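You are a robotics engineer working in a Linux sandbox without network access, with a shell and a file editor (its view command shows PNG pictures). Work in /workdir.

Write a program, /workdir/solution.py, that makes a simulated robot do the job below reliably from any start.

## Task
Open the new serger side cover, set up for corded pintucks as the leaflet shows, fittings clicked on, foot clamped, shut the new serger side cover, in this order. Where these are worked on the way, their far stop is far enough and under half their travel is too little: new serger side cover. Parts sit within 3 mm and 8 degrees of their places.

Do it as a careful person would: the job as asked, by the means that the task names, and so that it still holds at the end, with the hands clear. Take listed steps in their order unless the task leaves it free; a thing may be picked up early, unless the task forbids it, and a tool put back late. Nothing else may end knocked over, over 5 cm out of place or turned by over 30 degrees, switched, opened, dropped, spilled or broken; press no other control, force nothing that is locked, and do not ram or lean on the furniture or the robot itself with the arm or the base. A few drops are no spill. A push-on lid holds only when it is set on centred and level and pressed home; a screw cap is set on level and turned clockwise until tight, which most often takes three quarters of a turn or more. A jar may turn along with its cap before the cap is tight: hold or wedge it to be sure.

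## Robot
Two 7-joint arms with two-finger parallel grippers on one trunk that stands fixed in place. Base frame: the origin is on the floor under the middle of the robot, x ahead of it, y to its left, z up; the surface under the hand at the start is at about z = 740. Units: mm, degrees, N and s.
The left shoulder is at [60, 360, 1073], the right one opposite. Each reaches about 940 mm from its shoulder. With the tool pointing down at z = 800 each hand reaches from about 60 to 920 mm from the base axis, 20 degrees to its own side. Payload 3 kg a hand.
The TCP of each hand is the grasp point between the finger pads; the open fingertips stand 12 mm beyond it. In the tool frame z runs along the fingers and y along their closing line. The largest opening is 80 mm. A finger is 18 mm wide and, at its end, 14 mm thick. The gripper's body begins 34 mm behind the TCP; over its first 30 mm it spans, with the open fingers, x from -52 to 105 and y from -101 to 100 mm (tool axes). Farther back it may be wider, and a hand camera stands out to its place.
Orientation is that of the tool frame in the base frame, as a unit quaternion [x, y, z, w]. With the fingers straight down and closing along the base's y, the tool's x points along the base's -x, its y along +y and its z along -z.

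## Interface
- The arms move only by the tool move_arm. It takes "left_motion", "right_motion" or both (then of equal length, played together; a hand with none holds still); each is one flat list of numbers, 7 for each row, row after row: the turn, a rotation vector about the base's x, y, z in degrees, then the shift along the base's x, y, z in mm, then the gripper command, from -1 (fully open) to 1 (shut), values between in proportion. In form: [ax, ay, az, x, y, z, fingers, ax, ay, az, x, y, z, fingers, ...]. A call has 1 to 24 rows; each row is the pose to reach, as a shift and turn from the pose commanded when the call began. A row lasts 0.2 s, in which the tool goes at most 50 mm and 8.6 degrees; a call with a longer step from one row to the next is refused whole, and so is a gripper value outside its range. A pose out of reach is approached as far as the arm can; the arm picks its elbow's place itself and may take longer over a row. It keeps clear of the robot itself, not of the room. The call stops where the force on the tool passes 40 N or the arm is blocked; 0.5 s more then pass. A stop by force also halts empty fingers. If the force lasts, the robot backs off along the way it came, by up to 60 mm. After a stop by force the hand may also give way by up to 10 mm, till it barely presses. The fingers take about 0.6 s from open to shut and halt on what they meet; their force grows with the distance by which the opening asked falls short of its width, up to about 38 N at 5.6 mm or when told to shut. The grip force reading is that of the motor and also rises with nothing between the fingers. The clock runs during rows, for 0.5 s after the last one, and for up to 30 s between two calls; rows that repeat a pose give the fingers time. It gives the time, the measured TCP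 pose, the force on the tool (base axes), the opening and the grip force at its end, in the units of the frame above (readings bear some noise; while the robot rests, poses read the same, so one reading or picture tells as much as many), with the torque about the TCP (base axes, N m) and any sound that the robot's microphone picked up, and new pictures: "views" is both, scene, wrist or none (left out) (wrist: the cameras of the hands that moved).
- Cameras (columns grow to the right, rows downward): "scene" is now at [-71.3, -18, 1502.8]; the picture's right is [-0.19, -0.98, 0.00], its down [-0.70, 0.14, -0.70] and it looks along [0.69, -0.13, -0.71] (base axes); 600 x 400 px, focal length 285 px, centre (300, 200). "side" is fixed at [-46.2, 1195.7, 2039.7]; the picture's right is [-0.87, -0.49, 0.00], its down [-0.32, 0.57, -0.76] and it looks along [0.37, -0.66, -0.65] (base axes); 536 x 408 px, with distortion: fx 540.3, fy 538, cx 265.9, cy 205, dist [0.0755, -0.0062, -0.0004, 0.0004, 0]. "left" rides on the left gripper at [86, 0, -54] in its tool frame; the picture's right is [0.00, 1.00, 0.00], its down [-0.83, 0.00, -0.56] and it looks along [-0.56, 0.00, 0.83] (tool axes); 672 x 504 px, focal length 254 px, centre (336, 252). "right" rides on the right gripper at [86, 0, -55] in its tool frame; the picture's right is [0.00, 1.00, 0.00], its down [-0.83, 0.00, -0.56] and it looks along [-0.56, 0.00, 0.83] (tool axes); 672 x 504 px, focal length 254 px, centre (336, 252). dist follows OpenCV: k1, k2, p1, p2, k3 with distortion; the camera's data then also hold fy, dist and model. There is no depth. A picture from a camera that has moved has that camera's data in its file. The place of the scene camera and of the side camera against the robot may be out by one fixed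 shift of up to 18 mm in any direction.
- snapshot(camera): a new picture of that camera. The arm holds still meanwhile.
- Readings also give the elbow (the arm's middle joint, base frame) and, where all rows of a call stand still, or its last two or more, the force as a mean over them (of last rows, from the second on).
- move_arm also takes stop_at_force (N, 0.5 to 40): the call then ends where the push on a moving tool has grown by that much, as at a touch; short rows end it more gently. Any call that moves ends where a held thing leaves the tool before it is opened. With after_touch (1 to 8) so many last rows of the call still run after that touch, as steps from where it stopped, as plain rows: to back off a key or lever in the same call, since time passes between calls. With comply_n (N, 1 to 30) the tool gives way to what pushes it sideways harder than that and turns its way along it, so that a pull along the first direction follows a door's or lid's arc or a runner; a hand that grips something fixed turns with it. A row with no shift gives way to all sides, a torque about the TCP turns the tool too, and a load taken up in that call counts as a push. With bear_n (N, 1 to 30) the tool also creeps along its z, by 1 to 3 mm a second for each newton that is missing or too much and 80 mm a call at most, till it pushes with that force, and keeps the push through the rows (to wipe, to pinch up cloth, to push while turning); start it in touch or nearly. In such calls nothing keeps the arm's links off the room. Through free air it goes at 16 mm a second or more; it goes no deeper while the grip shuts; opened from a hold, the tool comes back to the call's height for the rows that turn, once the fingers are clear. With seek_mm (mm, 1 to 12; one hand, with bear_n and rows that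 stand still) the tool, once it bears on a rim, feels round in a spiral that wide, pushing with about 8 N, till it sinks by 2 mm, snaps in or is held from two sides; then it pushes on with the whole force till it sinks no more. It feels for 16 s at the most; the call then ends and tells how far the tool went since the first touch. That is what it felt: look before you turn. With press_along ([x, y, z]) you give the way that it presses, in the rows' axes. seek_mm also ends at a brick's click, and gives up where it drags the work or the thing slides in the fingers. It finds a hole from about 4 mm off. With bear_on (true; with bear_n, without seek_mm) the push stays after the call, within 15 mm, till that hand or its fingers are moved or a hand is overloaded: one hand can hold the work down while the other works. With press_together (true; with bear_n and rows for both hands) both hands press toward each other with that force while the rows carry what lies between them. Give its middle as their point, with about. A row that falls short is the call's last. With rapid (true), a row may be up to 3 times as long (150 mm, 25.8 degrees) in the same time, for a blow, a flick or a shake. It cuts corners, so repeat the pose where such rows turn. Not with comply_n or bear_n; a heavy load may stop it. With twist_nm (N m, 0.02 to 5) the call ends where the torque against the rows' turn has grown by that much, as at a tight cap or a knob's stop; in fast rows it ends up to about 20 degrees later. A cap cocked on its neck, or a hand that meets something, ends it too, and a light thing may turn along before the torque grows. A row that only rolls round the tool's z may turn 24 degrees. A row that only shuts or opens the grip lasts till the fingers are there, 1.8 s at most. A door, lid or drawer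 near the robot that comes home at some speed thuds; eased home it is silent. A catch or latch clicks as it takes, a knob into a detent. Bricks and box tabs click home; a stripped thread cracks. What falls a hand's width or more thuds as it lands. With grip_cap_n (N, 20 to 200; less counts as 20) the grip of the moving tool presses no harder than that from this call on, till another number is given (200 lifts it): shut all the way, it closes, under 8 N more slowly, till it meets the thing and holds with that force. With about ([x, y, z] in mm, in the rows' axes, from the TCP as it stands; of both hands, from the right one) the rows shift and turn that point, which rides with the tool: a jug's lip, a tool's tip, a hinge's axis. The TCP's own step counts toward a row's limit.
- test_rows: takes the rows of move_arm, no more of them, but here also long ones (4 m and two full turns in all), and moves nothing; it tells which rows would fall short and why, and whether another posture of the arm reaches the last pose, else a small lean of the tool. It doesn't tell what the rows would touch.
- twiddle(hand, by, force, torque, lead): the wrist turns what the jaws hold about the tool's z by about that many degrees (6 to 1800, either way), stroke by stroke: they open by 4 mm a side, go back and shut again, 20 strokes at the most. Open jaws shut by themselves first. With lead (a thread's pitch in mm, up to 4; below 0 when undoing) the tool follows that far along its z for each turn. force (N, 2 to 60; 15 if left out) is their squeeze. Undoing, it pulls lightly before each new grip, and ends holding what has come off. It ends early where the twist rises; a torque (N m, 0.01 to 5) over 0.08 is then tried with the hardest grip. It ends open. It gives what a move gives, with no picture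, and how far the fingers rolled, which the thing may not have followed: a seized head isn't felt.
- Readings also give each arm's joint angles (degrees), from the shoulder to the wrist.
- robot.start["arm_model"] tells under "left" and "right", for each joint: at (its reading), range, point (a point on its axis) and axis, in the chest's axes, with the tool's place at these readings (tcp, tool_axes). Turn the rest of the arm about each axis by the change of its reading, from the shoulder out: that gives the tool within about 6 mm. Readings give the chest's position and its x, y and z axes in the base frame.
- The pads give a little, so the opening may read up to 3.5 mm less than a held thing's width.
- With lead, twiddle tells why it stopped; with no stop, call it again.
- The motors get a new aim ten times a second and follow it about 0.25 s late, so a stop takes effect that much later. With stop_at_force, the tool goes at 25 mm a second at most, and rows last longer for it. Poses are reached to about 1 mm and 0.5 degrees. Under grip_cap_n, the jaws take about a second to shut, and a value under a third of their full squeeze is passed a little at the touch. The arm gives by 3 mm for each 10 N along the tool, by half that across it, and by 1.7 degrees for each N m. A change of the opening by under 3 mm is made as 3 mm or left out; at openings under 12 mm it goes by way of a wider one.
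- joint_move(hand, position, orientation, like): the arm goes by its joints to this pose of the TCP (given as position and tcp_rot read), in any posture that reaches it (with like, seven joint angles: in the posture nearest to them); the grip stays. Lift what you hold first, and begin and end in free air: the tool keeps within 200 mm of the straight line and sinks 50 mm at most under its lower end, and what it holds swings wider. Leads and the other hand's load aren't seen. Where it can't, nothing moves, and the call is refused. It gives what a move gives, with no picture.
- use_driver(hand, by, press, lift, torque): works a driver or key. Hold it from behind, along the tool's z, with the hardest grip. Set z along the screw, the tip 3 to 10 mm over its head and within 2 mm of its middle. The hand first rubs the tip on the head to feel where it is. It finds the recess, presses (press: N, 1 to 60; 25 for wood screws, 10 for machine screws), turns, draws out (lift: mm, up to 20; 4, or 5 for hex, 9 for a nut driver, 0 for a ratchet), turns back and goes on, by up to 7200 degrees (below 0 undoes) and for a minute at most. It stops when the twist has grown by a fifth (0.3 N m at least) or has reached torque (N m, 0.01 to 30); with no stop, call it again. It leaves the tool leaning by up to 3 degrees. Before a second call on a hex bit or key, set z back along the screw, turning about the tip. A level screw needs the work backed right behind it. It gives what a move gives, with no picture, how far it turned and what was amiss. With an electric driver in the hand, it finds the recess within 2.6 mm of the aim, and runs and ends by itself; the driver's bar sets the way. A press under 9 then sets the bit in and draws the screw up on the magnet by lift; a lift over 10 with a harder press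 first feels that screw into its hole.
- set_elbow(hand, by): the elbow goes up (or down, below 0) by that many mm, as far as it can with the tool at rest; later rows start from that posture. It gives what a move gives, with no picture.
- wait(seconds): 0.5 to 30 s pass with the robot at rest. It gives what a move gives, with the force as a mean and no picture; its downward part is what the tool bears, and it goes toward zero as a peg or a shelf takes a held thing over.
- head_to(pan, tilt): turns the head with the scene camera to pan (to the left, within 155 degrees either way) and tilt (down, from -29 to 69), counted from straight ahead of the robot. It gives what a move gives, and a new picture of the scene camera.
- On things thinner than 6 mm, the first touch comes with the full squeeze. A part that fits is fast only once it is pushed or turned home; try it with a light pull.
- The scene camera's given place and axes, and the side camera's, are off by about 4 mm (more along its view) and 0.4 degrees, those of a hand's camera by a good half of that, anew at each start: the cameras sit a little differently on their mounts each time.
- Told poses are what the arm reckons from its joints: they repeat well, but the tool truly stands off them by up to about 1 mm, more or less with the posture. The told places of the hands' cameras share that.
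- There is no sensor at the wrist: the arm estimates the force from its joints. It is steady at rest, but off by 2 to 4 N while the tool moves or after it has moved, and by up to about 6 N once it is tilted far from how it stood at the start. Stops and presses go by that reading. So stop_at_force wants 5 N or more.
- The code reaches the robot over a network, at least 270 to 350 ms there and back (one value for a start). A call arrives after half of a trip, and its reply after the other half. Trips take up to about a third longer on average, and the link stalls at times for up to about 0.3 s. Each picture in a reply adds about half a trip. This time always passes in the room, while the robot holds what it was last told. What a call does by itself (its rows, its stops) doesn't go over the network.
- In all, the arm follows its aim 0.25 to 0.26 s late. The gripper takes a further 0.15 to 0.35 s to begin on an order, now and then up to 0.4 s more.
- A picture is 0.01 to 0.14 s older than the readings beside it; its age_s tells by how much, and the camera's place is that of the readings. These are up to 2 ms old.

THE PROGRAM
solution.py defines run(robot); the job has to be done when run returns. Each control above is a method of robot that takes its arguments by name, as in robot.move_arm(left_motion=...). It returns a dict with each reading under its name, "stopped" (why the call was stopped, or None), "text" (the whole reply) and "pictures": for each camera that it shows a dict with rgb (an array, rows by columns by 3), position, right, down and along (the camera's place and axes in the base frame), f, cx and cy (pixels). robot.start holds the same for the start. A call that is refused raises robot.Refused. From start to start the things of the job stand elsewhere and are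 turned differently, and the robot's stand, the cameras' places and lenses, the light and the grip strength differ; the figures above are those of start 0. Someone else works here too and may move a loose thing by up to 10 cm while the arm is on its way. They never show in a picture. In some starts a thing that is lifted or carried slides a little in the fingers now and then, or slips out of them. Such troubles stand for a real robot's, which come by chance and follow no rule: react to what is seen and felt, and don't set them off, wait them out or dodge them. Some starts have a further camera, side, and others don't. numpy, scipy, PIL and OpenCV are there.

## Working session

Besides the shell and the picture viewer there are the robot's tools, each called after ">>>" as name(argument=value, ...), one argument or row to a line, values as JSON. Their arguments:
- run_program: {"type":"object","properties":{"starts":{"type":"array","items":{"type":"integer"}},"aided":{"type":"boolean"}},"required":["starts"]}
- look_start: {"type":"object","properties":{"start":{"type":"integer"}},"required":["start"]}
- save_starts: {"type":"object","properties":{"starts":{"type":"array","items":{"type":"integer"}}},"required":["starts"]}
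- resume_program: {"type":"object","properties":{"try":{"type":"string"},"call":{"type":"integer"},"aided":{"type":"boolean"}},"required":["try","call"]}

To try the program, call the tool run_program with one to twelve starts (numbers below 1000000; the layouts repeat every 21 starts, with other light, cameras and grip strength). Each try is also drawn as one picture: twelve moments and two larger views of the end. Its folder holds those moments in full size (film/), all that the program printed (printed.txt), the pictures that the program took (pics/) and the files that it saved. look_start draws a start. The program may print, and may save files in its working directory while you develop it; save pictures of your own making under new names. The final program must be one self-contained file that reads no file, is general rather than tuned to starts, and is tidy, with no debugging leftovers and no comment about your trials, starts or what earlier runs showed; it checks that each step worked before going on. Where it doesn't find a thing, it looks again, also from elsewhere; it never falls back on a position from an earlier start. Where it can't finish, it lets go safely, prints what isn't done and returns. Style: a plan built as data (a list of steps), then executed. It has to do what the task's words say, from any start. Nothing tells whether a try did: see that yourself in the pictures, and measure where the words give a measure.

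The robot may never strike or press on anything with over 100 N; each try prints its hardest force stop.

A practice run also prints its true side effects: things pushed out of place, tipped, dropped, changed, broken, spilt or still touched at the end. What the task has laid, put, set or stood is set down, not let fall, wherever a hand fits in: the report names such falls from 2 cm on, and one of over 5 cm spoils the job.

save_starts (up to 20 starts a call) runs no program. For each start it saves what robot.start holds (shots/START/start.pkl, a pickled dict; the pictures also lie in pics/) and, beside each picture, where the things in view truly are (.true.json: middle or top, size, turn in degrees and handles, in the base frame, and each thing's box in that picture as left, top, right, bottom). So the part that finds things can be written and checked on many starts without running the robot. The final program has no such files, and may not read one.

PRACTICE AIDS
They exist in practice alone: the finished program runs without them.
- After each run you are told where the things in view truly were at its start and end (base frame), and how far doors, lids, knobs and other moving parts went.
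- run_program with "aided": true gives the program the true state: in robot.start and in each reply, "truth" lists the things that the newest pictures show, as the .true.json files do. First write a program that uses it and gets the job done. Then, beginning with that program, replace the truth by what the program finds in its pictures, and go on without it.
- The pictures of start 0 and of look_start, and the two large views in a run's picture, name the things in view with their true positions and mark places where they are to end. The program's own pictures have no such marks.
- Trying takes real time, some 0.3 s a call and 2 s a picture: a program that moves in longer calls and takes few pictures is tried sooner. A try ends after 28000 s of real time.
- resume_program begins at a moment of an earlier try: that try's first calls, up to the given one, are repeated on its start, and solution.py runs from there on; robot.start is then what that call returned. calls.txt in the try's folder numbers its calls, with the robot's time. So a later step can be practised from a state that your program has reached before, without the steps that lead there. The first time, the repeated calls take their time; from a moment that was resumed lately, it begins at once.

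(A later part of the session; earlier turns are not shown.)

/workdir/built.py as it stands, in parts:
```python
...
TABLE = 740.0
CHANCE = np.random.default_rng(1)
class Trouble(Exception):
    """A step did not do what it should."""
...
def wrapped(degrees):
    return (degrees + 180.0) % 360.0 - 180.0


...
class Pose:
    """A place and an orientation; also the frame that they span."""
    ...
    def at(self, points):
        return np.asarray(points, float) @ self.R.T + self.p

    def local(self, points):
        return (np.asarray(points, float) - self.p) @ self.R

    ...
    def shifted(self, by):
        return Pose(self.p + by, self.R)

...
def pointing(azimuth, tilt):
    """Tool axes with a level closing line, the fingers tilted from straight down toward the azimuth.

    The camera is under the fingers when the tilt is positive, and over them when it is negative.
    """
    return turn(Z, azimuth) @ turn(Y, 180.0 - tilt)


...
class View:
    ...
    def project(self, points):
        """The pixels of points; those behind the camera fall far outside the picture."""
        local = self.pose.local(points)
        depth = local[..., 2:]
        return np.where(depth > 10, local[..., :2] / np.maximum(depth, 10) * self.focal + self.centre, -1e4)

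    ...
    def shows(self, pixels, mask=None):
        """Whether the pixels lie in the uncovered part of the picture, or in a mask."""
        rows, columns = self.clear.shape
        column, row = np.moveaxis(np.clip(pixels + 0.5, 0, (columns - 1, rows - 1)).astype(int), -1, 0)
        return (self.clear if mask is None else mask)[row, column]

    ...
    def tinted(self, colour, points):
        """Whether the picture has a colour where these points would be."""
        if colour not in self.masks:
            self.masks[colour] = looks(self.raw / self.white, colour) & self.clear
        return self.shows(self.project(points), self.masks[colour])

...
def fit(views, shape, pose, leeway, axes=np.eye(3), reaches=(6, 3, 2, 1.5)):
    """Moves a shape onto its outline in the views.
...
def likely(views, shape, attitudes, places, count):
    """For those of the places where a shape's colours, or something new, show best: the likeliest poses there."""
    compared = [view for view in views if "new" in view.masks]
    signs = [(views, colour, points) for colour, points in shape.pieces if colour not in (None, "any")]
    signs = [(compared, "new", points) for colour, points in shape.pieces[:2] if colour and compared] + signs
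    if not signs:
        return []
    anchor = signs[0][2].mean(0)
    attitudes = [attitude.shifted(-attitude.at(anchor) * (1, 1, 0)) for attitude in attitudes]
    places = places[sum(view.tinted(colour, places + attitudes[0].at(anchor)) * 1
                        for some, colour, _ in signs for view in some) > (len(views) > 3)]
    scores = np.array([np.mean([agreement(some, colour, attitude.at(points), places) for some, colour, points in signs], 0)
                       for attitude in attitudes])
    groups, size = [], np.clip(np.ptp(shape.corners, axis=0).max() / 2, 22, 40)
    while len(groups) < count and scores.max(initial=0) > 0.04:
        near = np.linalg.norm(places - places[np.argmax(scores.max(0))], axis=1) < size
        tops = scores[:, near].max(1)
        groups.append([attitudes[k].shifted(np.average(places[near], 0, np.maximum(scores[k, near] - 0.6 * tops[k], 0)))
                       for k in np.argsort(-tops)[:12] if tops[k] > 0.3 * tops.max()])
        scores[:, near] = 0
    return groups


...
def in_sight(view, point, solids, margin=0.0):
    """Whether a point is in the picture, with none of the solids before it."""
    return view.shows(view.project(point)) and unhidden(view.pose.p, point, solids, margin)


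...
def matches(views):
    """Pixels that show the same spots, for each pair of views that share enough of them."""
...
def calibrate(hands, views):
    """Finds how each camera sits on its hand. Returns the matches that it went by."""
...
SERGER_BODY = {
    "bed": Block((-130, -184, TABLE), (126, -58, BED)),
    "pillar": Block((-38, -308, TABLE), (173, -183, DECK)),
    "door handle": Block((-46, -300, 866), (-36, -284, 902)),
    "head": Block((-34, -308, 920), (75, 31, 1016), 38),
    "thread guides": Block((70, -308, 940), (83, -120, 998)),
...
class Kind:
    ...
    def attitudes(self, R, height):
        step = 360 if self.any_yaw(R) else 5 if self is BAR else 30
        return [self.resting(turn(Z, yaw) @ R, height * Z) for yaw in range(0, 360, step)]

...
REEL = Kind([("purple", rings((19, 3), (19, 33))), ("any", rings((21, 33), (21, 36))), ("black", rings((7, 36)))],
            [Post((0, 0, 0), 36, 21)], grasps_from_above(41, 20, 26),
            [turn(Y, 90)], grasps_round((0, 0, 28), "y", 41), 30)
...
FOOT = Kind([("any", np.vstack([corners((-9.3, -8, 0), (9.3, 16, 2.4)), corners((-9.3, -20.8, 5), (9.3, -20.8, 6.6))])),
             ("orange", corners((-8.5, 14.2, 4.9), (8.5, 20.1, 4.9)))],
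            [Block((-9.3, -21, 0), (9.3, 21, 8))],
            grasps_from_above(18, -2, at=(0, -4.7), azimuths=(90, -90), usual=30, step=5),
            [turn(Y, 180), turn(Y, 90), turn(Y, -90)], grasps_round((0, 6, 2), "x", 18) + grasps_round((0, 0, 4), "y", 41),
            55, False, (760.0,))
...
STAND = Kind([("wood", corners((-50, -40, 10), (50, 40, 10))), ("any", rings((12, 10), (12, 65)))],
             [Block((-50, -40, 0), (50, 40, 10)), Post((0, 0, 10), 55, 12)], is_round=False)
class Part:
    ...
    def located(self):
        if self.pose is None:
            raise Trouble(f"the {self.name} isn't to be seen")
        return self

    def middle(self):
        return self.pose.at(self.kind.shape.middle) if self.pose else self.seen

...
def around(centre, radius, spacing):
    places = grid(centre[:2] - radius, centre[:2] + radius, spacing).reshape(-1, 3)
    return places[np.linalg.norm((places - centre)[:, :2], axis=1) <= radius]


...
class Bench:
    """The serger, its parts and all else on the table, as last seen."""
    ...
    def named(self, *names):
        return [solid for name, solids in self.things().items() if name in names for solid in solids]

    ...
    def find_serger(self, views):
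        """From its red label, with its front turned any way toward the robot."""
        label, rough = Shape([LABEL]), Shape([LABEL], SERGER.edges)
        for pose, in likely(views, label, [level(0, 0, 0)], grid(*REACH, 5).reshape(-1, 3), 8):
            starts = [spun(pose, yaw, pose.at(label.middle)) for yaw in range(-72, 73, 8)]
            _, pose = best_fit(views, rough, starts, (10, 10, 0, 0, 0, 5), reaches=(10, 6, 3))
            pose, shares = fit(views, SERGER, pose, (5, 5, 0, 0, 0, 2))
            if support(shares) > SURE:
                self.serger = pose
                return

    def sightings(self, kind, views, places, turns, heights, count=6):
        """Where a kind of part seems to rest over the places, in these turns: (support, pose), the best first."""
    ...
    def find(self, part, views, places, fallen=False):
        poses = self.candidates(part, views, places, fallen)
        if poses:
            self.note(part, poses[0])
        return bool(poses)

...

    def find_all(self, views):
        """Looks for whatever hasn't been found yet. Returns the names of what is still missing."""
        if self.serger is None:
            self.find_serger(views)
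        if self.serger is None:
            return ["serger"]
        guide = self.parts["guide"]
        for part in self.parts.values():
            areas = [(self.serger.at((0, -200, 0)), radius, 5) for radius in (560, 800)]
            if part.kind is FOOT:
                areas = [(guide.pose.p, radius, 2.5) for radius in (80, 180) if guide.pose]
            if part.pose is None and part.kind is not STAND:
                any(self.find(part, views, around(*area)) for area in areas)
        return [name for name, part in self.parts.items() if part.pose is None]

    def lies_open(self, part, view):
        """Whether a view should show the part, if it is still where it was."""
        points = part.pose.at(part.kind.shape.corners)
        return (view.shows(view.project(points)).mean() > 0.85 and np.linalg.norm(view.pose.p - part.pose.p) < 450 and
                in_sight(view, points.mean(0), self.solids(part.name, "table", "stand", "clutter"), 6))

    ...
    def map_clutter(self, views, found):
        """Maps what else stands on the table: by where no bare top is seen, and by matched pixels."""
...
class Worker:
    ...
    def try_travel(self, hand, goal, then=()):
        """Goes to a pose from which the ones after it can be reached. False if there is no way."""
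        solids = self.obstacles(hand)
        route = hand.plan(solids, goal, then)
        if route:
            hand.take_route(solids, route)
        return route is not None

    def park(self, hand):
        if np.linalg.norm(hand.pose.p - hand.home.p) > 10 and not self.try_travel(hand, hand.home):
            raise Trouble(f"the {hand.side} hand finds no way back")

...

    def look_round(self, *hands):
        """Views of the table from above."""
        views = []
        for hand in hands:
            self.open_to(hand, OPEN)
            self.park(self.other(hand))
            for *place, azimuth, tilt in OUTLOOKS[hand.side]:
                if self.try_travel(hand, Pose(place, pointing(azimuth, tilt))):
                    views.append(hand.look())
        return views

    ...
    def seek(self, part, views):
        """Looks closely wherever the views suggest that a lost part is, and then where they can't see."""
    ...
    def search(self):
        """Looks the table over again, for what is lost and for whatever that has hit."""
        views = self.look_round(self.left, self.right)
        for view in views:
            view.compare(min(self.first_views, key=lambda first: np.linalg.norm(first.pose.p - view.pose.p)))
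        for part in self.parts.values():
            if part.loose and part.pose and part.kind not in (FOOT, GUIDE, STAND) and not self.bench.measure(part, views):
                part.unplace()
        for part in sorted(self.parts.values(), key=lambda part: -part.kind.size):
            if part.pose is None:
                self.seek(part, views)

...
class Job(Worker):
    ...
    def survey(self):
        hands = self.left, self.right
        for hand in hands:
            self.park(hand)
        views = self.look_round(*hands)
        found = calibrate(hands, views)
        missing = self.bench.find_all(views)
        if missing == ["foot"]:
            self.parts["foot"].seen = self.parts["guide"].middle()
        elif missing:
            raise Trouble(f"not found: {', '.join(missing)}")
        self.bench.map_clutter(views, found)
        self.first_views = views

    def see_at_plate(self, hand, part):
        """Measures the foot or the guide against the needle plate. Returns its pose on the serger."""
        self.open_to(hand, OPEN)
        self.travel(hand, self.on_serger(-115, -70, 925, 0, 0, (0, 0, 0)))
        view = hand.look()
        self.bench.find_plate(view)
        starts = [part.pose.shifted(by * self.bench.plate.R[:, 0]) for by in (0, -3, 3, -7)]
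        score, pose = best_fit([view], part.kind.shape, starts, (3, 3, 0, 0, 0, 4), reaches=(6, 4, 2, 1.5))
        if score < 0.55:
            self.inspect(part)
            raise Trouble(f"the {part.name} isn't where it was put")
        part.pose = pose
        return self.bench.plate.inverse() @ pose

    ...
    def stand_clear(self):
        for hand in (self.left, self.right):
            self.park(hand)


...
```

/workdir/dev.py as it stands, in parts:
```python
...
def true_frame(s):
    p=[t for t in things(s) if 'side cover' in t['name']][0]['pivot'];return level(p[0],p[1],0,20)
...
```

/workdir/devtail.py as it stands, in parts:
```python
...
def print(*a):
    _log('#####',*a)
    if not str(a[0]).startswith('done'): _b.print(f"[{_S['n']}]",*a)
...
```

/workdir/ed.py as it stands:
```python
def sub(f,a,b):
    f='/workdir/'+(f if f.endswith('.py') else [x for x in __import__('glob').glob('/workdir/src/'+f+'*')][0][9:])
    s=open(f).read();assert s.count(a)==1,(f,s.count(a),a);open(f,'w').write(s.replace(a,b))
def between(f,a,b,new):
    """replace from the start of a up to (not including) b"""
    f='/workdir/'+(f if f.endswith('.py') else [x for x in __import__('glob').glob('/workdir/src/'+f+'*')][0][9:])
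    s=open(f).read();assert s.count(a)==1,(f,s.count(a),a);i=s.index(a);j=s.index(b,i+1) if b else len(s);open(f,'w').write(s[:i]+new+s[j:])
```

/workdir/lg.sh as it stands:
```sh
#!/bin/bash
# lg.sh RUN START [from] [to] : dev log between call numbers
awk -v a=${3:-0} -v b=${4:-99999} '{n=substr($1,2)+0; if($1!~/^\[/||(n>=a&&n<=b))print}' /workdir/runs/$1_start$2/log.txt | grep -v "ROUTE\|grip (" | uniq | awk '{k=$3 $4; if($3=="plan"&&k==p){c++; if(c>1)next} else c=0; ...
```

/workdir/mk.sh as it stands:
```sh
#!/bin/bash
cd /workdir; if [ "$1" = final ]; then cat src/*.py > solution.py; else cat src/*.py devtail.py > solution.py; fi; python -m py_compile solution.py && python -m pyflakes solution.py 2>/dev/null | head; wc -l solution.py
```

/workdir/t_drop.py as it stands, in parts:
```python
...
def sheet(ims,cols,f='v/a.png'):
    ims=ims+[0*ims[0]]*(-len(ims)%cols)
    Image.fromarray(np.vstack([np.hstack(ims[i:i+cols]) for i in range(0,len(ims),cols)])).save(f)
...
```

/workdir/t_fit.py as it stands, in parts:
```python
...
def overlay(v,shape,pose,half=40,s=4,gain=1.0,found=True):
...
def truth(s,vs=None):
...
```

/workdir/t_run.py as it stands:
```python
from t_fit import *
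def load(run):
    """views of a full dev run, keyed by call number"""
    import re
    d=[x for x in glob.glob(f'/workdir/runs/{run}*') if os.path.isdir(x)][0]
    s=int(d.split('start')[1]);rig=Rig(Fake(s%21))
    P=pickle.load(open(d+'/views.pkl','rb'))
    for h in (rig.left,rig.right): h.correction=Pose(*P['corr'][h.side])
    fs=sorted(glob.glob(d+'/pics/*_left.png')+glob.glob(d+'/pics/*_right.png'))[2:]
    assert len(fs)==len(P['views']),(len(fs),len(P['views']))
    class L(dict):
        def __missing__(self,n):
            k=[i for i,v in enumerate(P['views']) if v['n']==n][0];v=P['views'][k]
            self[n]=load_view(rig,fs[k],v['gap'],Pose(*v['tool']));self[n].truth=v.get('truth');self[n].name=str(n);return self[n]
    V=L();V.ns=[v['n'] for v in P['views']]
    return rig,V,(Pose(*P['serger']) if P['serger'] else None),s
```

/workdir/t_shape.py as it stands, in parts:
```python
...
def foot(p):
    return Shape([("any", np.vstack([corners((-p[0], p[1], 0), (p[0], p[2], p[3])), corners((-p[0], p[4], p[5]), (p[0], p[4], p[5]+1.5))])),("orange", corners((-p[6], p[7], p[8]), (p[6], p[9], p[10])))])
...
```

```bash
cd /workdir && cat > t_survey.py <<'EOF'
from t_choose import *
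from t_run import load
for run in sys.argv[1:]:
    rig,V,F,s=load(run);vs=[V[n] for n in V.ns[:11]];T=truth(s%21);t0=time.time()
    b=Bench();miss=b.find_all(vs);t1=time.time();line=[]
    for n,p in b.parts.items():
        if p.pose is None: continue
        k='stand' if n=='bar' else n.split()[0] if 'cone' not in n else 'cone';t=min((q for kk,q in T if kk==k),key=lambda q:np.linalg.norm(q.p-p.pose.p))
        line.append(f"{n[:2]} {np.linalg.norm((t.p-p.pose.p)[:2]):.1f}"+('' if p.kind.is_round else f"/{wrapped(t.yaw-p.pose.yaw):.0f}")+('' if p.pose.upright else ' LYING'))
    b.map_clutter(vs,matches(vs))
    print(s,miss,np.round(true_frame(s%21).local(b.serger.p)[:2],1),round(b.serger.yaw,2),', '.join(line),f'{t1-t0:.0f}s {time.time()-t1:.0f}s',flush=True)
EOF
export OMP_NUM_THREADS=1; (python t_survey.py 038_start0 038_start2 040_start4 040_start6 040_start8 041_start1{0,2,4,6,8} 041_start20 > /tmp/a.txt 2>&1 & python t_survey.py 038_start1 038_start3 040_start5 040_start7 040_start9 041_start1{1,3,5,7,9} > /tmp/b.txt 2>&1; wait); cat /tmp/a.txt /tmp/b.txt | sort -n | tail -30
```

```text
0 [] [ 0.1 -0.1] 19.94 gu 0.3/0, fo 0.2/1, re 0.5, ca 0.8, ba 0.4/0, st 0.4/0, ho 0.3, ho 0.4, ho 1.2, or 1.1, ye 0.4, bl 1.0 26s 3s
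1 [] [-0.8  0.7] 20.1 gu 1.0/-0, fo 0.5/-0, re 0.9, ca 0.3, ba 1.9/-0, st 1.9/-0, ho 1.2, ho 0.7, ho 0.7, or 1.1, ye 0.7, bl 0.1 27s 4s
2 ['foot'] [-0.   0.5] 20.05 gu 0.8/-4, re 1.0, ca 0.5, ba 1.0/0, st 1.0/0, ho 0.2, ho 0.3, ho 0.5, or 0.4, ye 0.7, bl 1.9 26s 4s
3 [] [-0.   0.7] 20.01 gu 0.5/-1, fo 0.6/-0, re 0.3, ca 0.6, ba 1.0/0, st 1.0/0, ho 0.7, ho 0.9, ho 0.3, or 1.3, ye 2.2, bl 1.0 27s 4s
4 [] [ 0.6 -1. ] 19.78 gu 1.0/-1, fo 1.5/-1, re 1.1, ca 1.6, ba 2.4/-0, st 2.4/-0, ho 0.9, ho 1.2, ho 1.8, or 2.0, ye 1.0, bl 0.2 27s 4s
5 [] [-0.6  0.8] 20.09 gu 0.6/-1, fo 1.0/-0, re 0.1, ca 0.1, ba 1.8/-0, st 1.8/-0, ho 0.6, ho 0.5, ho 0.4, or 1.5, ye 0.6, bl 0.6 27s 3s
6 ['reel'] [-1.   0.4] 20.09 gu 1.7/1, fo 1.6/0, ca 1.1, ba 2.1/0, st 2.1/0, ho 1.0, ho 1.1, ho 0.3, or 0.8, ye 0.7, bl 1.0 27s 3s
7 [] [0.1 0.3] 19.99 gu 0.4/-0, fo 0.2/0, re 0.3, ca 0.5, ba 1.1/-0, st 1.1/-0, ho 0.1, ho 0.6, ho 0.1, or 0.7, ye 0.8, bl 1.1 27s 3s
8 [] [-0.4 -0.5] 19.96 gu 1.6/0, fo 1.5/0, re 1.3, ca 0.3, ba 1.2/-0, st 1.2/-0, ho 0.2, ho 1.1, ho 1.1, or 0.6, ye 0.5, bl 0.9 26s 3s
9 [] [-0.8  0. ] 20.04 gu 1.8/-2, fo 1.4/-1, re 0.5, ca 0.8, ba 1.0/-0, st 1.0/-0, ho 0.8, ho 0.8, ho 0.3, or 0.9, ye 0.6, bl 1.1 26s 4s
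10 [] [ 0.1 -0. ] 20.04 gu 1.5/0, fo 1.2/0, re 1.1, ca 1.4, ba 1.1/-0, st 1.1/-0, ho 1.2, ho 0.7, ho 0.8, or 1.7, ye 2.3, bl 2.0 26s 3s
11 [] [0.  0.8] 20.08 gu 0.7/1, fo 1.2/-0, re 0.8, ca 0.5, ba 1.5/-0, st 1.5/-0, ho 0.8, ho 1.1, ho 0.3, or 1.2, ye 0.9, bl 1.0 27s 3s
12 [] [-0.3  0.8] 20.08 gu 0.7/1, fo 0.1/0, re 0.6, ca 0.8, ba 1.6/-0, st 1.6/-0, ho 0.4, ho 0.7, ho 0.9, or 0.8, ye 0.4, bl 1.1 28s 3s
13 [] [-0.4  0.6] 20.09 gu 0.4/-0, fo 0.9/-1, re 0.4, ca 0.9, ba 1.7/-1, st 1.7/-1, ho 0.5, ho 0.8, ho 0.4, or 1.0, ye 0.6, bl 0.9 28s 3s
14 [] [-0.4  1.1] 20.05 gu 1.3/-2, fo 0.9/0, re 1.2, ca 0.9, ba 1.1/-0, st 1.1/-0, ho 0.2, ho 0.7, ho 0.4, or 1.4, ye 1.7, bl 1.3 27s 4s
15 [] [-0.2  1.3] 20.16 gu 1.1/-0, fo 0.8/-0, re 0.9, ca 0.5, ba 2.1/-1, st 2.1/-1, ho 0.6, ho 0.2, ho 0.1, or 1.7, ye 1.4, bl 2.3 27s 3s
16 [] [-0.4  0. ] 20.07 gu 0.9/-1, fo 0.9/0, re 1.0, ca 0.1, ba 0.5/-0, st 0.5/-0, ho 1.0, ho 0.8, ho 1.0, or 1.5, ye 1.7, bl 1.2 26s 3s
17 ['foot'] [ 0.3 -0.3] 19.96 gu 1.7/-5, re 1.1, ca 1.0, ba 0.4/-0, st 0.4/-0, ho 0.9, ho 1.1, ho 0.6, or 0.9, ye 0.7, bl 1.3 26s 4s
18 [] [-0.6 -0.8] 20.06 gu 1.0/-0, fo 1.5/0, re 1.9, ca 1.7, ba 1.0/0, st 1.0/0, ho 1.1, ho 1.3, ho 1.3, or 1.5, ye 1.5, bl 1.5 24s 3s
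19 [] [ 0.  -0.1] 20.02 gu 0.6/-1, fo 0.3/0, re 0.8, ca 1.0, ba 1.0/-0, st 1.0/-0, ho 1.6, ho 0.3, ho 1.0, or 0.6, ye 1.7, bl 0.7 25s 3s
20 ['reel'] [0.2 0.7] 20.09 gu 0.2/1, fo 0.4/-1, ca 0.8, ba 1.6/1, st 1.6/1, ho 0.7, ho 0.4, ho 0.4, or 0.9, ye 1.1, bl 1.6 30s 3s
```

```bash
cd /workdir && cat > /tmp/t.py <<'EOF'
import sys;sys.path.insert(0,'/workdir')
from t_choose import *
from t_run import load
from t_drop import sheet
ims=[]
for run in ('040_start6','041_start20','040_start8'):
    rig,V,F,s=load(run);vs=[V[n] for n in V.ns[:11]];T=[q for k,q in truth(s) if k=='reel'][0]
    b=Bench();b.serger=F
    print(s,F.local(T.p).round(),[(round(sc,2),F.local(p.p).round()) for sc,p in b.sightings(REEL,vs,around(F.at((0,-200,0)),560,5),[np.eye(3)],[TABLE])])
    print(np.round(fit(vs,REEL.shape,T,(1,1,0,0,0,0))[1],2),[int(in_sight(v,T.p+28*Z,b.named(*SERGER_BODY))) for v in vs if v.shows(v.project(T.p))])
    if s!=8: ims+=[overlay(v,REEL.shape,T,30,3) for v in vs if v.shows(v.project(T.p))][:7]
sheet(ims,7)
EOF
export OMP_NUM_THREADS=1; python /tmp/t.py
```

```text
6 [ -79. -253.  740.] [(0.39, array([-132., -585.,  740.])), (0.38, array([ 556., -348.,  740.])), (0.27, array([-353., -434.,  740.])), (0.24, array([-216.,  190.,  740.])), (0.21, array([-172.,   74.,  740.])), (0.17, array([-188.,   24.,  740.]))]
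[0.   0.17 0.04 0.   0.   0.95 0.93 0.79 0.83 0.8 ] [0, 0, 0, 0, 0, 1, 1, 1, 1, 1]
20 [ -18. -336.  740.] [(0.44, array([ 551., -352.,  740.])), (0.36, array([-274.,   85.,  740.])), (0.29, array([-537., -323.,  740.])), (0.28, array([-276., -214.,  740.])), (0.25, array([-225.,  -73.,  740.])), (0.23, array([-466., -270.,  740.]))]
[0.22 0.34 0.08 0.05 0.24 0.86 0.68 0.69 0.85 0.87] [0, 0, 0, 0, 0, 1, 1, 1, 1, 1]
8 [ -85. -279.  740.] [(0.91, array([ -85., -280.,  740.])), (0.31, array([ 550., -350.,  740.])), (0.25, array([-118., -346.,  740.])), (0.21, array([-166.,   75.,  740.])), (0.14, array([-231., -102.,  740.])), (0.13, array([-218.,  -64.,  740.]))]
[0.44 0.67 0.   0.   0.   0.89 0.85 0.89 0.84 0.77] [1, 1, 0, 0, 0, 1, 1, 1, 1, 1]
```

View /workdir/v/a.png

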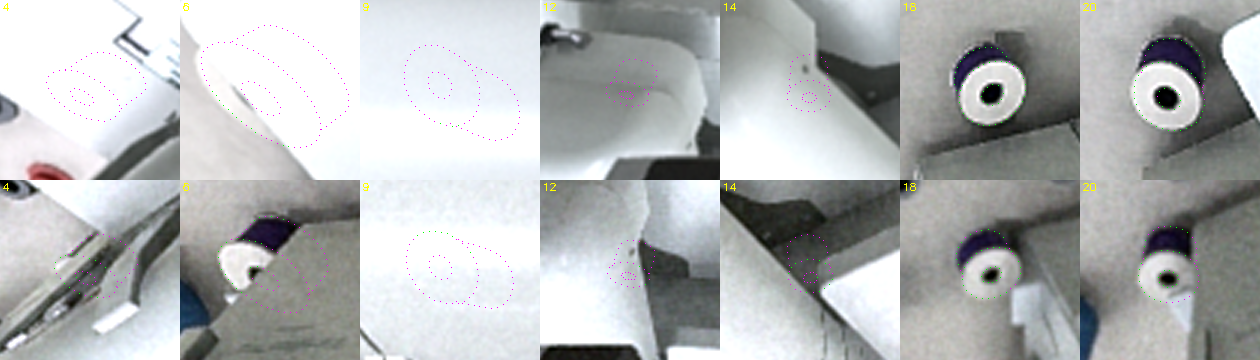

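```bash
cd /workdir && python - <<'EOF'
from ed import *
sub('f_fit','''    places = places[sum(view.tinted(colour, places + attitudes[0].at(anchor)) * 1
                        for some, colour, _ in signs for view in some) > (len(views) > 3)]
''','''    probes = places[:, None] + np.percentile(attitudes[0].at(shape.corners)[:, 2:], (0, 40, 100), axis=0) * Z
    places = places[sum(view.tinted(colour, probes).any(1) * 1 for some, colour, _ in signs for view in some) > (len(views) > 3)]
''')
sub('f_fit','''np.percentile(attitudes[0].at(shape.corners)[:, 2:], (0, 40, 100), axis=0) * Z''','''np.outer(np.linspace(heights.min(), heights.max(), 4), Z)''')
sub('f_fit','''    probes = places[:, None] + np.outer(np''','''    heights = attitudes[0].at(shape.corners)[:, 2]
    probes = places[:, None] + np.outer(np''')
between('k_job','''        missing = self.bench.find_all(views)''','    def see_at_plate','''        self.bench.find_all(views)
        self.bench.map_clutter(views, found)
        self.first_views, foot, guide = views, self.parts["foot"], self.parts["guide"]
        for part in self.parts.values():
            if part.pose is None and part is not foot:
                part.seen = self.bench.serger.at((0, -200, TABLE))
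                self.seek(part, views)
        foot.seen = guide.located().middle()

''')
between('h_bench','    def find_all(self','    def lies_open','''    def find_all(self, views):
        """Finds the serger, and then the parts as they stand at first: the foot is near the guide."""
        self.find_serger(views)
        guide = self.parts["guide"]
        for part in self.parts.values():
            areas = [(self.serger.at((0, -200, 0)), radius, 5) for radius in (560, 800)]
            if part.kind is FOOT:
                areas = [(guide.pose.p, radius, 2.5) for radius in (80, 180) if guide.pose]
            if part.kind is not STAND:
                any(self.find(part, views, around(*area)) for area in areas)

''')
sub('h_bench','''                self.serger = pose
                return
''','''                self.serger = pose
                return
        raise Trouble("the serger isn't to be seen")
''')
sub('k_job','''            if part.pose is None and part is not foot:''','''            if part.pose is None and part is not foot and part.kind is not STAND:''')
sub('j_work','''            if part.pose is None:
                self.seek(part, views)''','''            if part.pose is None and part.kind is not STAND:
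                self.seek(part, views)''')
sub('j_work','''                if self.try_travel(hand, Pose(place, pointing(azimuth, tilt))):''','''                if self.try_travel(hand, Pose(place, pointing(azimuth, tilt)).shifted(shift)):''')
sub('j_work','''    def look_round(self, *hands):
        """Views of the table from above."""
        views = []
        for hand in hands:''','''    def look_round(self, shift=0 * Z):
        """Views of the table from above."""
        views = []
        for hand in (self.left, self.right):''')
sub('j_work','self.look_round(self.left, self.right)','self.look_round()')
sub('k_job','''        hands = self.left, self.right
        for hand in hands:
            self.park(hand)
        views = self.look_round(*hands)
        found = calibrate(hands, views)
''','''        self.stand_clear()
        views = self.look_round(self.whim * CHANCE.uniform((-20, -20, -10), (20, 20, 0)))
        found = calibrate((self.left, self.right), views)
''')
sub('t_survey.py','miss=b.find_all(vs)','b.find_all(vs);miss=[n for n,p in b.parts.items() if p.pose is None]')
EOF
export OMP_NUM_THREADS=1; python -c "import dev"; (python t_survey.py 038_start0 038_start2 040_start4 040_start6 040_start8 041_start1{0,2,4,6,8} 041_start20 > /tmp/a.txt 2>&1 & python t_survey.py 038_start1 038_start3 040_start5 040_start7 040_start9 041_start1{1,3,5,7,9} > /tmp/b.txt 2>&1; wait); cat /tmp/a.txt /tmp/b.txt | sort -n | awk '{print $1,$2,$(NF-1)}' | tr '\n' ';'; cat /tmp/a.txt /tmp/b.txt | grep -oE " [0-9.]+(/-?[0-9]+)?," | tr -d ' ,' | sort -n | tail -4; ./mk.sh
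```

```text
0 [] 31s;1 [] 32s;2 ['foot'] 30s;3 [] 32s;4 [] 32s;5 [] 32s;6 [] 31s;7 [] 33s;8 [] 30s;9 [] 30s;10 [] 30s;11 [] 31s;12 [] 33s;13 [] 33s;14 [] 31s;15 [] 32s;16 [] 32s;17 ['foot'] 32s;18 [] 31s;19 [] 30s;20 [] 30s;2.3
2.3
2.4/-0
2.4/-0
2439 solution.py
```

```bash
cd /workdir && ./mk.sh && ls runs | tail -3 && cp -r src /tmp/src_043
```

```text
2439 solution.py
042_start13
042_start2
042_start7
```

>>> run_program(
  starts=[2,12],
)

```text
start 2: the program ran to its end; ended at 422 s after 109 calls; force stops 0; side effects: none; picture: runs/043_start2/film.png
truly, at the start (base frame, mm): new serger side cover middle [529.0, 81.0, 809.0], turned to -0.0 degrees (shut 0.0, open 55.0); corded tuck foot middle [741.0, 295.0, 764.0], turned -105.0 degrees; cone holder middle [636.0, -295.0, 762.0], turned -71.0 degrees; serger cone middle [708.0, -381.0, 796.0], turned -90.0 degrees; cone holder middle [631.0, -380.0, 762.0], turned -81.0 degrees; serger cone middle [715.0, -494.0, 796.0], turned -101.0 degrees; cone holder middle [558.0, -476.0, 762.0], turned -114.0 degrees; serger cone middle [822.0, -224.0, 796.0], turned -102.0 degrees; cord reel middle [535.0, -242.0, 758.0], turned -83.0 degrees; pintuck guide middle [732.0, 244.0, 763.0], turned -105.0 degrees; reel cap middle [440.0, -235.0, 746.0], turned -88.0 degrees; thread bar middle [927.0, -356.0, 840.0], turned -154.0 degrees; new serger presser foot lever middle [541.0, 148.0, 912.0], turned to 0.0 degrees (shut 0.0, open 50.0); new serger speed slider middle [576.0, 0.0, 959.0], slid to 0.0 (shut 0.0, open 20.0); new serger presser bar middle [600.0, 57.0, 898.0], slid to 0.0 (shut 0.0, open 7.0); new serger hem selector middle [621.0, -132.0, 964.0], slid to -0.0 (shut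 0.0, open 14.0)
truly, at the end (base frame, mm): new serger side cover middle [529.0, 81.0, 809.0], turned to -0.0 degrees (shut 0.0, open 55.0); corded tuck foot middle [741.0, 294.0, 764.0], turned -105.0 degrees; cone holder middle [636.0, -295.0, 762.0], turned -71.0 degrees; serger cone middle [708.0, -381.0, 796.0], turned -90.0 degrees; cone holder middle [631.0, -380.0, 762.0], turned -81.0 degrees; serger cone middle [715.0, -494.0, 796.0], turned -101.0 degrees; cone holder middle [558.0, -476.0, 762.0], turned -114.0 degrees; serger cone middle [822.0, -224.0, 796.0], turned -102.0 degrees; cord reel middle [535.0, -242.0, 758.0], turned -83.0 degrees; pintuck guide middle [732.0, 244.0, 763.0], turned -105.0 degrees; reel cap middle [440.0, -235.0, 746.0], turned -88.0 degrees; thread bar middle [927.0, -356.0, 840.0], turned -154.0 degrees; new serger presser foot lever middle [541.0, 148.0, 912.0], turned to 0.0 degrees (shut 0.0, open 50.0)
truly, parts that move: new serger side cover turns from 0 (shut) to 55 (open) degrees: -0 at the start, -0 to -0 on the way, -0 at the end; new serger presser foot lever turns from 0 (shut) to 50 (open) degrees: 0 at the start, 0 to 0 on the way, 0 at the end; new serger speed slider slides from 0 (shut) to 20 (open) mm: 0 at the start, 0 to 0 on the way, 0 at the end; new serger presser bar slides from 0 (shut) to 7 (open) mm: 0 at the start, 0 to 0 on the way, 0 at the end; new serger hem selector slides from 0 (shut) to 14 (open) mm: -0 at the start, -0 to -0 on the way, -0 at the end; new serger stitch length dial turns from 0 (shut) to 180 (open) degrees: 90 at the start, 90 to 90 on the way, 90 at the end; new serger needle bar slides from 0 (shut) to 14 (open) mm: -0 at the start, -0 to -0 on the way, -0 at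 the end; new serger threading door turns from 0 (shut) to 85 (open) degrees: -0 at the start, -0 to -0 on the way, -0 at the end
[48] trouble: lay the foot ready on the needle plate: the foot wasn't seen as expected
[64] trouble: lay the foot ready on the needle plate: the foot wasn't seen as expected
[73] trouble: lay the foot ready on the needle plate: the foot has moved
[76] trouble: lay the foot ready on the needle plate: no hand can bring the foot to its place
[83] trouble: lay the foot ready on the needle plate: the foot has moved
[91] trouble: lay the foot ready on the needle plate: the foot has moved
[94] trouble: lay the foot ready on the needle plate: no hand can bring the foot to its place
[107] trouble: lay the foot ready on the needle plate: something is in the way to the foot
[109] not done: lay the foot ready on the needle plate; lay the guide ready on the bed; open the side cover; slide the foot under the presser bar; clamp the foot with the lever; try the foot with a light pull; click the guide into its pocket; put a cone holder on the middle pin; put a cone holder on the left pin; put a cone holder on the right pin; put the yellow cone on the middle pin; put the orange cone on the left pin; put the blue cone on the right pin; put the cord reel on the front pin; click the cap on over the reel; stand the thread bar in the mast; turn the bar's long arm to the left; click the bar home; shut the side cover; take the hands clear
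calls 109 cpu 439

start 12: the program ran to its end; ended at 995 s after 473 calls; force stops 0; side effects: none; picture: runs/043_start12/film.png
truly, at the start (base frame, mm): new serger side cover middle [429.0, -19.0, 809.0], turned to -0.0 degrees (shut 0.0, open 55.0); corded tuck foot middle [525.0, 162.0, 764.0], turned -118.0 degrees; cone holder middle [461.0, -368.0, 762.0], turned -116.0 degrees; serger cone middle [716.0, -449.0, 796.0], turned -79.0 degrees; cone holder middle [621.0, -494.0, 762.0], turned -116.0 degrees; serger cone middle [653.0, -603.0, 796.0], turned -91.0 degrees; cone holder middle [531.0, -463.0, 762.0], turned -82.0 degrees; serger cone middle [617.0, -362.0, 796.0], turned -103.0 degrees; cord reel middle [466.0, -256.0, 758.0], turned -67.0 degrees; pintuck guide middle [505.0, 115.0, 763.0], turned -118.0 degrees; reel cap middle [447.0, -441.0, 746.0], turned -67.0 degrees; thread bar middle [800.0, -325.0, 840.0], turned -159.0 degrees; new serger stitch length dial middle [572.0, -283.0, 962.0], turned to 90.0 degrees (shut 0.0, open 180.0); new serger speed slider middle [476.0, -100.0, 959.0], slid to 0.0 (shut 0.0, open 20.0); new serger hem selector middle [521.0, -232.0, 964.0], slid to -0.0 (shut 0.0, open 14.0); new serger presser foot lever middle [441.0, 48.0, 912.0], turned to 0.0 degrees (shut 0.0, open 50.0)
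truly, at the end (base frame, mm): new serger side cover middle [429.0, -19.0, 809.0], turned to 0.0 degrees (shut 0.0, open 55.0); corded tuck foot middle [463.0, -56.0, 859.0], turned -70.0 degrees; cone holder middle [676.0, -103.0, 971.0], turned 90.0 degrees; serger cone middle [675.0, -103.0, 1009.0], turned -79.0 degrees; cone holder middle [721.0, -244.0, 971.0], turned -41.0 degrees; serger cone middle [701.0, -171.0, 1009.0], turned -66.0 degrees; cone holder middle [700.0, -170.0, 971.0], turned 28.0 degrees; serger cone middle [721.0, -244.0, 1009.0], turned -73.0 degrees; cord reel middle [635.0, -279.0, 967.0], turned 7.0 degrees; pintuck guide middle [420.0, -68.0, 856.0], turned -70.0 degrees; reel cap middle [635.0, -280.0, 991.0], turned -37.0 degrees; thread bar middle [636.0, -172.0, 1198.0], turned -70.0 degrees; new serger stitch length dial middle [572.0, -283.0, 962.0], turned to 90.0 degrees (shut 0.0, open 180.0); new serger hem selector middle [521.0, -232.0, 964.0], slid to -0.0 (shut 0.0, open 14.0)
truly, parts that move: new serger side cover turns from 0 (shut) to 55 (open) degrees: -0 at the start, -0 to 55 on the way, 0 at the end; new serger stitch length dial turns from 0 (shut) to 180 (open) degrees: 90 at the start, 90 to 90 on the way, 90 at the end; new serger speed slider slides from 0 (shut) to 20 (open) mm: 0 at the start, 0 to 0 on the way, 0 at the end; new serger hem selector slides from 0 (shut) to 14 (open) mm: -0 at the start, -0 to -0 on the way, -0 at the end; new serger presser foot lever turns from 0 (shut) to 50 (open) degrees: 0 at the start, 0 to 50 on the way, 50 at the end; new serger presser bar slides from 0 (shut) to 7 (open) mm: 0 at the start, 0 to 6.5 on the way, 6.5 at the end; new serger needle bar slides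 from 0 (shut) to 14 (open) mm: -0 at the start, -0 to -0 on the way, -0 at the end; new serger threading door turns from 0 (shut) to 85 (open) degrees: -0 at the start, -0 to -0 on the way, -0 at the end
calls 473 cpu 82
```

```bash
cd /workdir && N=40 W=200 ./lg.sh 043 2 22 76; cat t_fit.py | sed -n 1,30p
```

```text
[23 t40]   look right [660.1, -380.0, 1220.1] az -30 tilt -20 gap 80.1
[25 t44]   look right [560.3, -750.2, 1199.6] az -20 tilt 10 gap 80.1
[28 t49]   look right [620.0, -620.2, 1200.2] az 60 tilt 10 gap 80.1
[30 t52]   look right [699.8, -499.6, 1200.1] az 105 tilt -8 gap 80.1
[30 t52]   serger ([568.0, 120.6, 0.0], 20.01)
[30 t52]   find guide True [196.4, 60.6, 756.0] yaw -122.4 lean 0 10.3s
[30 t52]   find foot False None 0.9s
[30 t52]   find reel True [-153.9, -329.2, 740.0] yaw -20.0 lean 0 0.9s
[30 t52]   find cap True [-241.4, -290.1, 740.0] yaw -20.0 lean 0 0.5s
[30 t52]   find bar True [134.8, -580.4, 750.1] yaw 5.9 lean 1 10.1s
[30 t52]   find holder 1 True [-111.8, -492.0, 740.0] yaw -20.0 lean 0 1.4s
[30 t52]   find holder 2 True [-213.2, -556.9, 740.0] yaw -20.0 lean 0 1.4s
[30 t52]   find holder 3 True [-78.2, -413.3, 740.0] yaw -20.0 lean 0 1.3s
[30 t52]   find orange cone True [-39.5, -519.2, 740.0] yaw -20.0 lean 0 0.4s
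[30 t52]   find yellow cone True [-71.3, -627.6, 740.0] yaw -20.0 lean 0 0.5s
[30 t52]   find blue cone True [122.7, -409.9, 740.0] yaw -20.0 lean 0 0.4s
[30 t52] ##### done: look the table over
[35 t93]   look left [226.3, 43.4, 841.5] az -10 tilt -0 gap 80.1
[35 t93]   candidates foot 1 ['[234.2, 104.5, 740.0] yaw -124.2 lean 0', '[219.9, 101.3, 760.0] yaw -117.8 lean 0', '[246.5, 93.9, 750.5] yaw 140.9 lean 98'] 4s
[35 t93]   find foot True [234.2, 104.5, 740.0] yaw -124.2 lean 0 4.0s
[35 t93]   move foot left tilt 30 30 az -14 20 room 5 6 [0.0, 0.0, 45.0] bed [-64.0, -70.4, 855.0] yaw -90.0 lean 0 offset 0.0 [0.0, 0.0, 0.0] 0s
[39 t104]   look left [229.2, 108.5, 904.2] az -14 tilt 30 gap 29.7
[41 t107]   look left [228.9, 108.2, 809.5] az -14 tilt 30 gap 29.7
[41 t107]   measure approach foot False [234.2, 104.5, 740.0] yaw -124.2 lean 0 by [0.0, 0.0, 0.0] [0.19]
[45 t113]   look left [264.0, 87.7, 820.6] az -10 tilt 0 gap 79.5
[48 t120]   look left [200.5, 96.7, 821.1] az -145 tilt -0 gap 79.5
[48 t120]   measure spot foot False [234.2, 104.5, 740.0] yaw -124.2 lean 0 by [0.0, 0.0, 0.0] [0.14, 0.06]
[48 t120]   candidates foot 2 ['[189.2, 60.8, 743.0] yaw 149.7 lean 83', '[213.8, 104.5, 752.0] yaw 160.2 lean 89'] 9s
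[48 t120]   find foot True [189.2, 60.8, 743.0] yaw 149.7 lean 83 9.0s
[48 t120] ##### trouble: lay the foot ready on the needle plate: the foot wasn't seen as expected
[52 t137]   look left [222.9, 41.7, 821.2] az -10 tilt -0 gap 79.5
[52 t137]   candidates foot 1 ['[226.1, 110.3, 760.0] yaw -121.1 lean 0', '[242.4, 101.5, 744.5] yaw 53.5 lean 176'] 4s
[52 t137]   find foot True [226.1, 110.3, 760.0] yaw -121.1 lean 0 3.9s
[52 t137]   move foot left tilt 30 30 az -11 20 room 12 5 [0.0, 0.0, 45.0] bed [-64.0, -70.4, 855.0] yaw -90.0 lean 0 offset 0.0 [0.0, 0.0, 0.0] 0s
[55 t146]   look left [220.9, 113.4, 923.1] az -11 tilt 30 gap 30.2
[57 t150]   look left [220.9, 113.0, 828.1] az -11 tilt 30 gap 30.2
[57 t150]   measure approach foot False [226.1, 110.3, 760.0] yaw -121.1 lean 0 by [0.0, 0.0, 0.0] [0.46]
[60 t155]   look left [256.0, 92.5, 841.5] az -10 tilt 0 gap 80.1
[64 t163]   look left [191.5, 101.2, 841.4] az -145 tilt -0 gap 80.1
[64 t163]   measure spot foot False [226.1, 110.3, 760.0] yaw -121.1 lean 0 by [0.0, 0.0, 0.0] [0.43, 0.35]
from t_cache import *
SHAPES={'holder':HOLDER.shape,'reel':REEL.shape,'cap':CAP.shape,'foot':FOOT.shape,'guide':GUIDE.shape,'stand':STAND.shape,**{c:cone_kind(c).shape for c in ('orange','yellow','blue')}}
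def overlay(v,shape,pose,half=40,s=4,gain=1.0,found=True):
    c=v.project(pose.at(np.vstack([p for _,p in shape.pieces] or [shape.edges.reshape(-1,3)]))).mean(0).round().astype(int)
    M=np.array([[s,0,-(c[0]-half)*s],[0,s,-(c[1]-half)*s]],float)
    im=cv2.warpAffine(np.uint8(np.clip(v.raw/v.white*220*gain,0,255)),M,(2*half*s,2*half*s),flags=cv2.INTER_CUBIC)
    for col,spots,n in shape.outline(v,pose):
        px=v.project(pose.at(spots))
        if not len(px): continue
        off,clear=edges_near(v,col,px,n,2)
        for p,o,k in zip(px,off,clear):
            q=M@np.r_[p,1];cv2.circle(im,tuple(int(round(x)) for x in q),1 if s>3 else 0,(0,255,0) if k and abs(o)<1.2 else (255,0,255),-1)
    cv2.putText(im,getattr(v,'name',''),(2,10),0,0.35,(255,255,0))
    return im
KIND={'cone holder':'holder','cord reel':'reel','reel cap':'cap','corded tuck foot':'foot','pintuck guide':'guide'}
def truth(s,vs=None):
    out=[]
    for t in things(s):
        if t['name'] in KIND: out.append((KIND[t['name']],level(*t['centre'][:2],t['foot_top_z'][0],t['yaw'])))
        if t['name']=='thread bar':
            B=level(*t['centre'][:2],740,t['yaw']+180);out.append(('stand',Pose(B.at((-40,-6.5,0)),B.R)))
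        if t['name']=='serger cone':
            p=level(*t['centre'][:2],740)
            k=max(('orange','yellow','blue'),key=lambda c:sum(v.tinted(c,p.at((0,0,50))) for v in vs)) if vs else 'cone'
            out.append((k,p))
    return out
if __name__=='__main__':
    import time
    for run in RUNS:
        rig,vs,s=cached(run);line=[]
```

```bash
cd /workdir && cat > /tmp/t.py <<'EOF'
import sys;sys.path.insert(0,'/workdir')
from t_drop import *
rig,V,F,s=load('043_start2');T=[q for k,q in truth(2) if k=='foot'][0];print(F.local(T.p),T.yaw-20)
ims=[]
for n in (35,39,41,45,48,52,57,60):
    v=V[n];sc=fit([v],FOOT.shape,T,(1,1,0,0,0,1))
    print(n,np.round(sc[1],2),end=' ')
    ims.append(overlay(v,FOOT.shape,sc[0],75,2))
sheet(ims,4)
EOF
export OMP_NUM_THREADS=1; python /tmp/t.py
```

```text
[222.29598088 104.69338847 760.        ] -125.00000000000001
35 [0.86] 39 [0.96] 41 [0.91] 45 [1.] 48 [0.79] 52 [0.77] 57 [0.92] 60 [0.93] 
```

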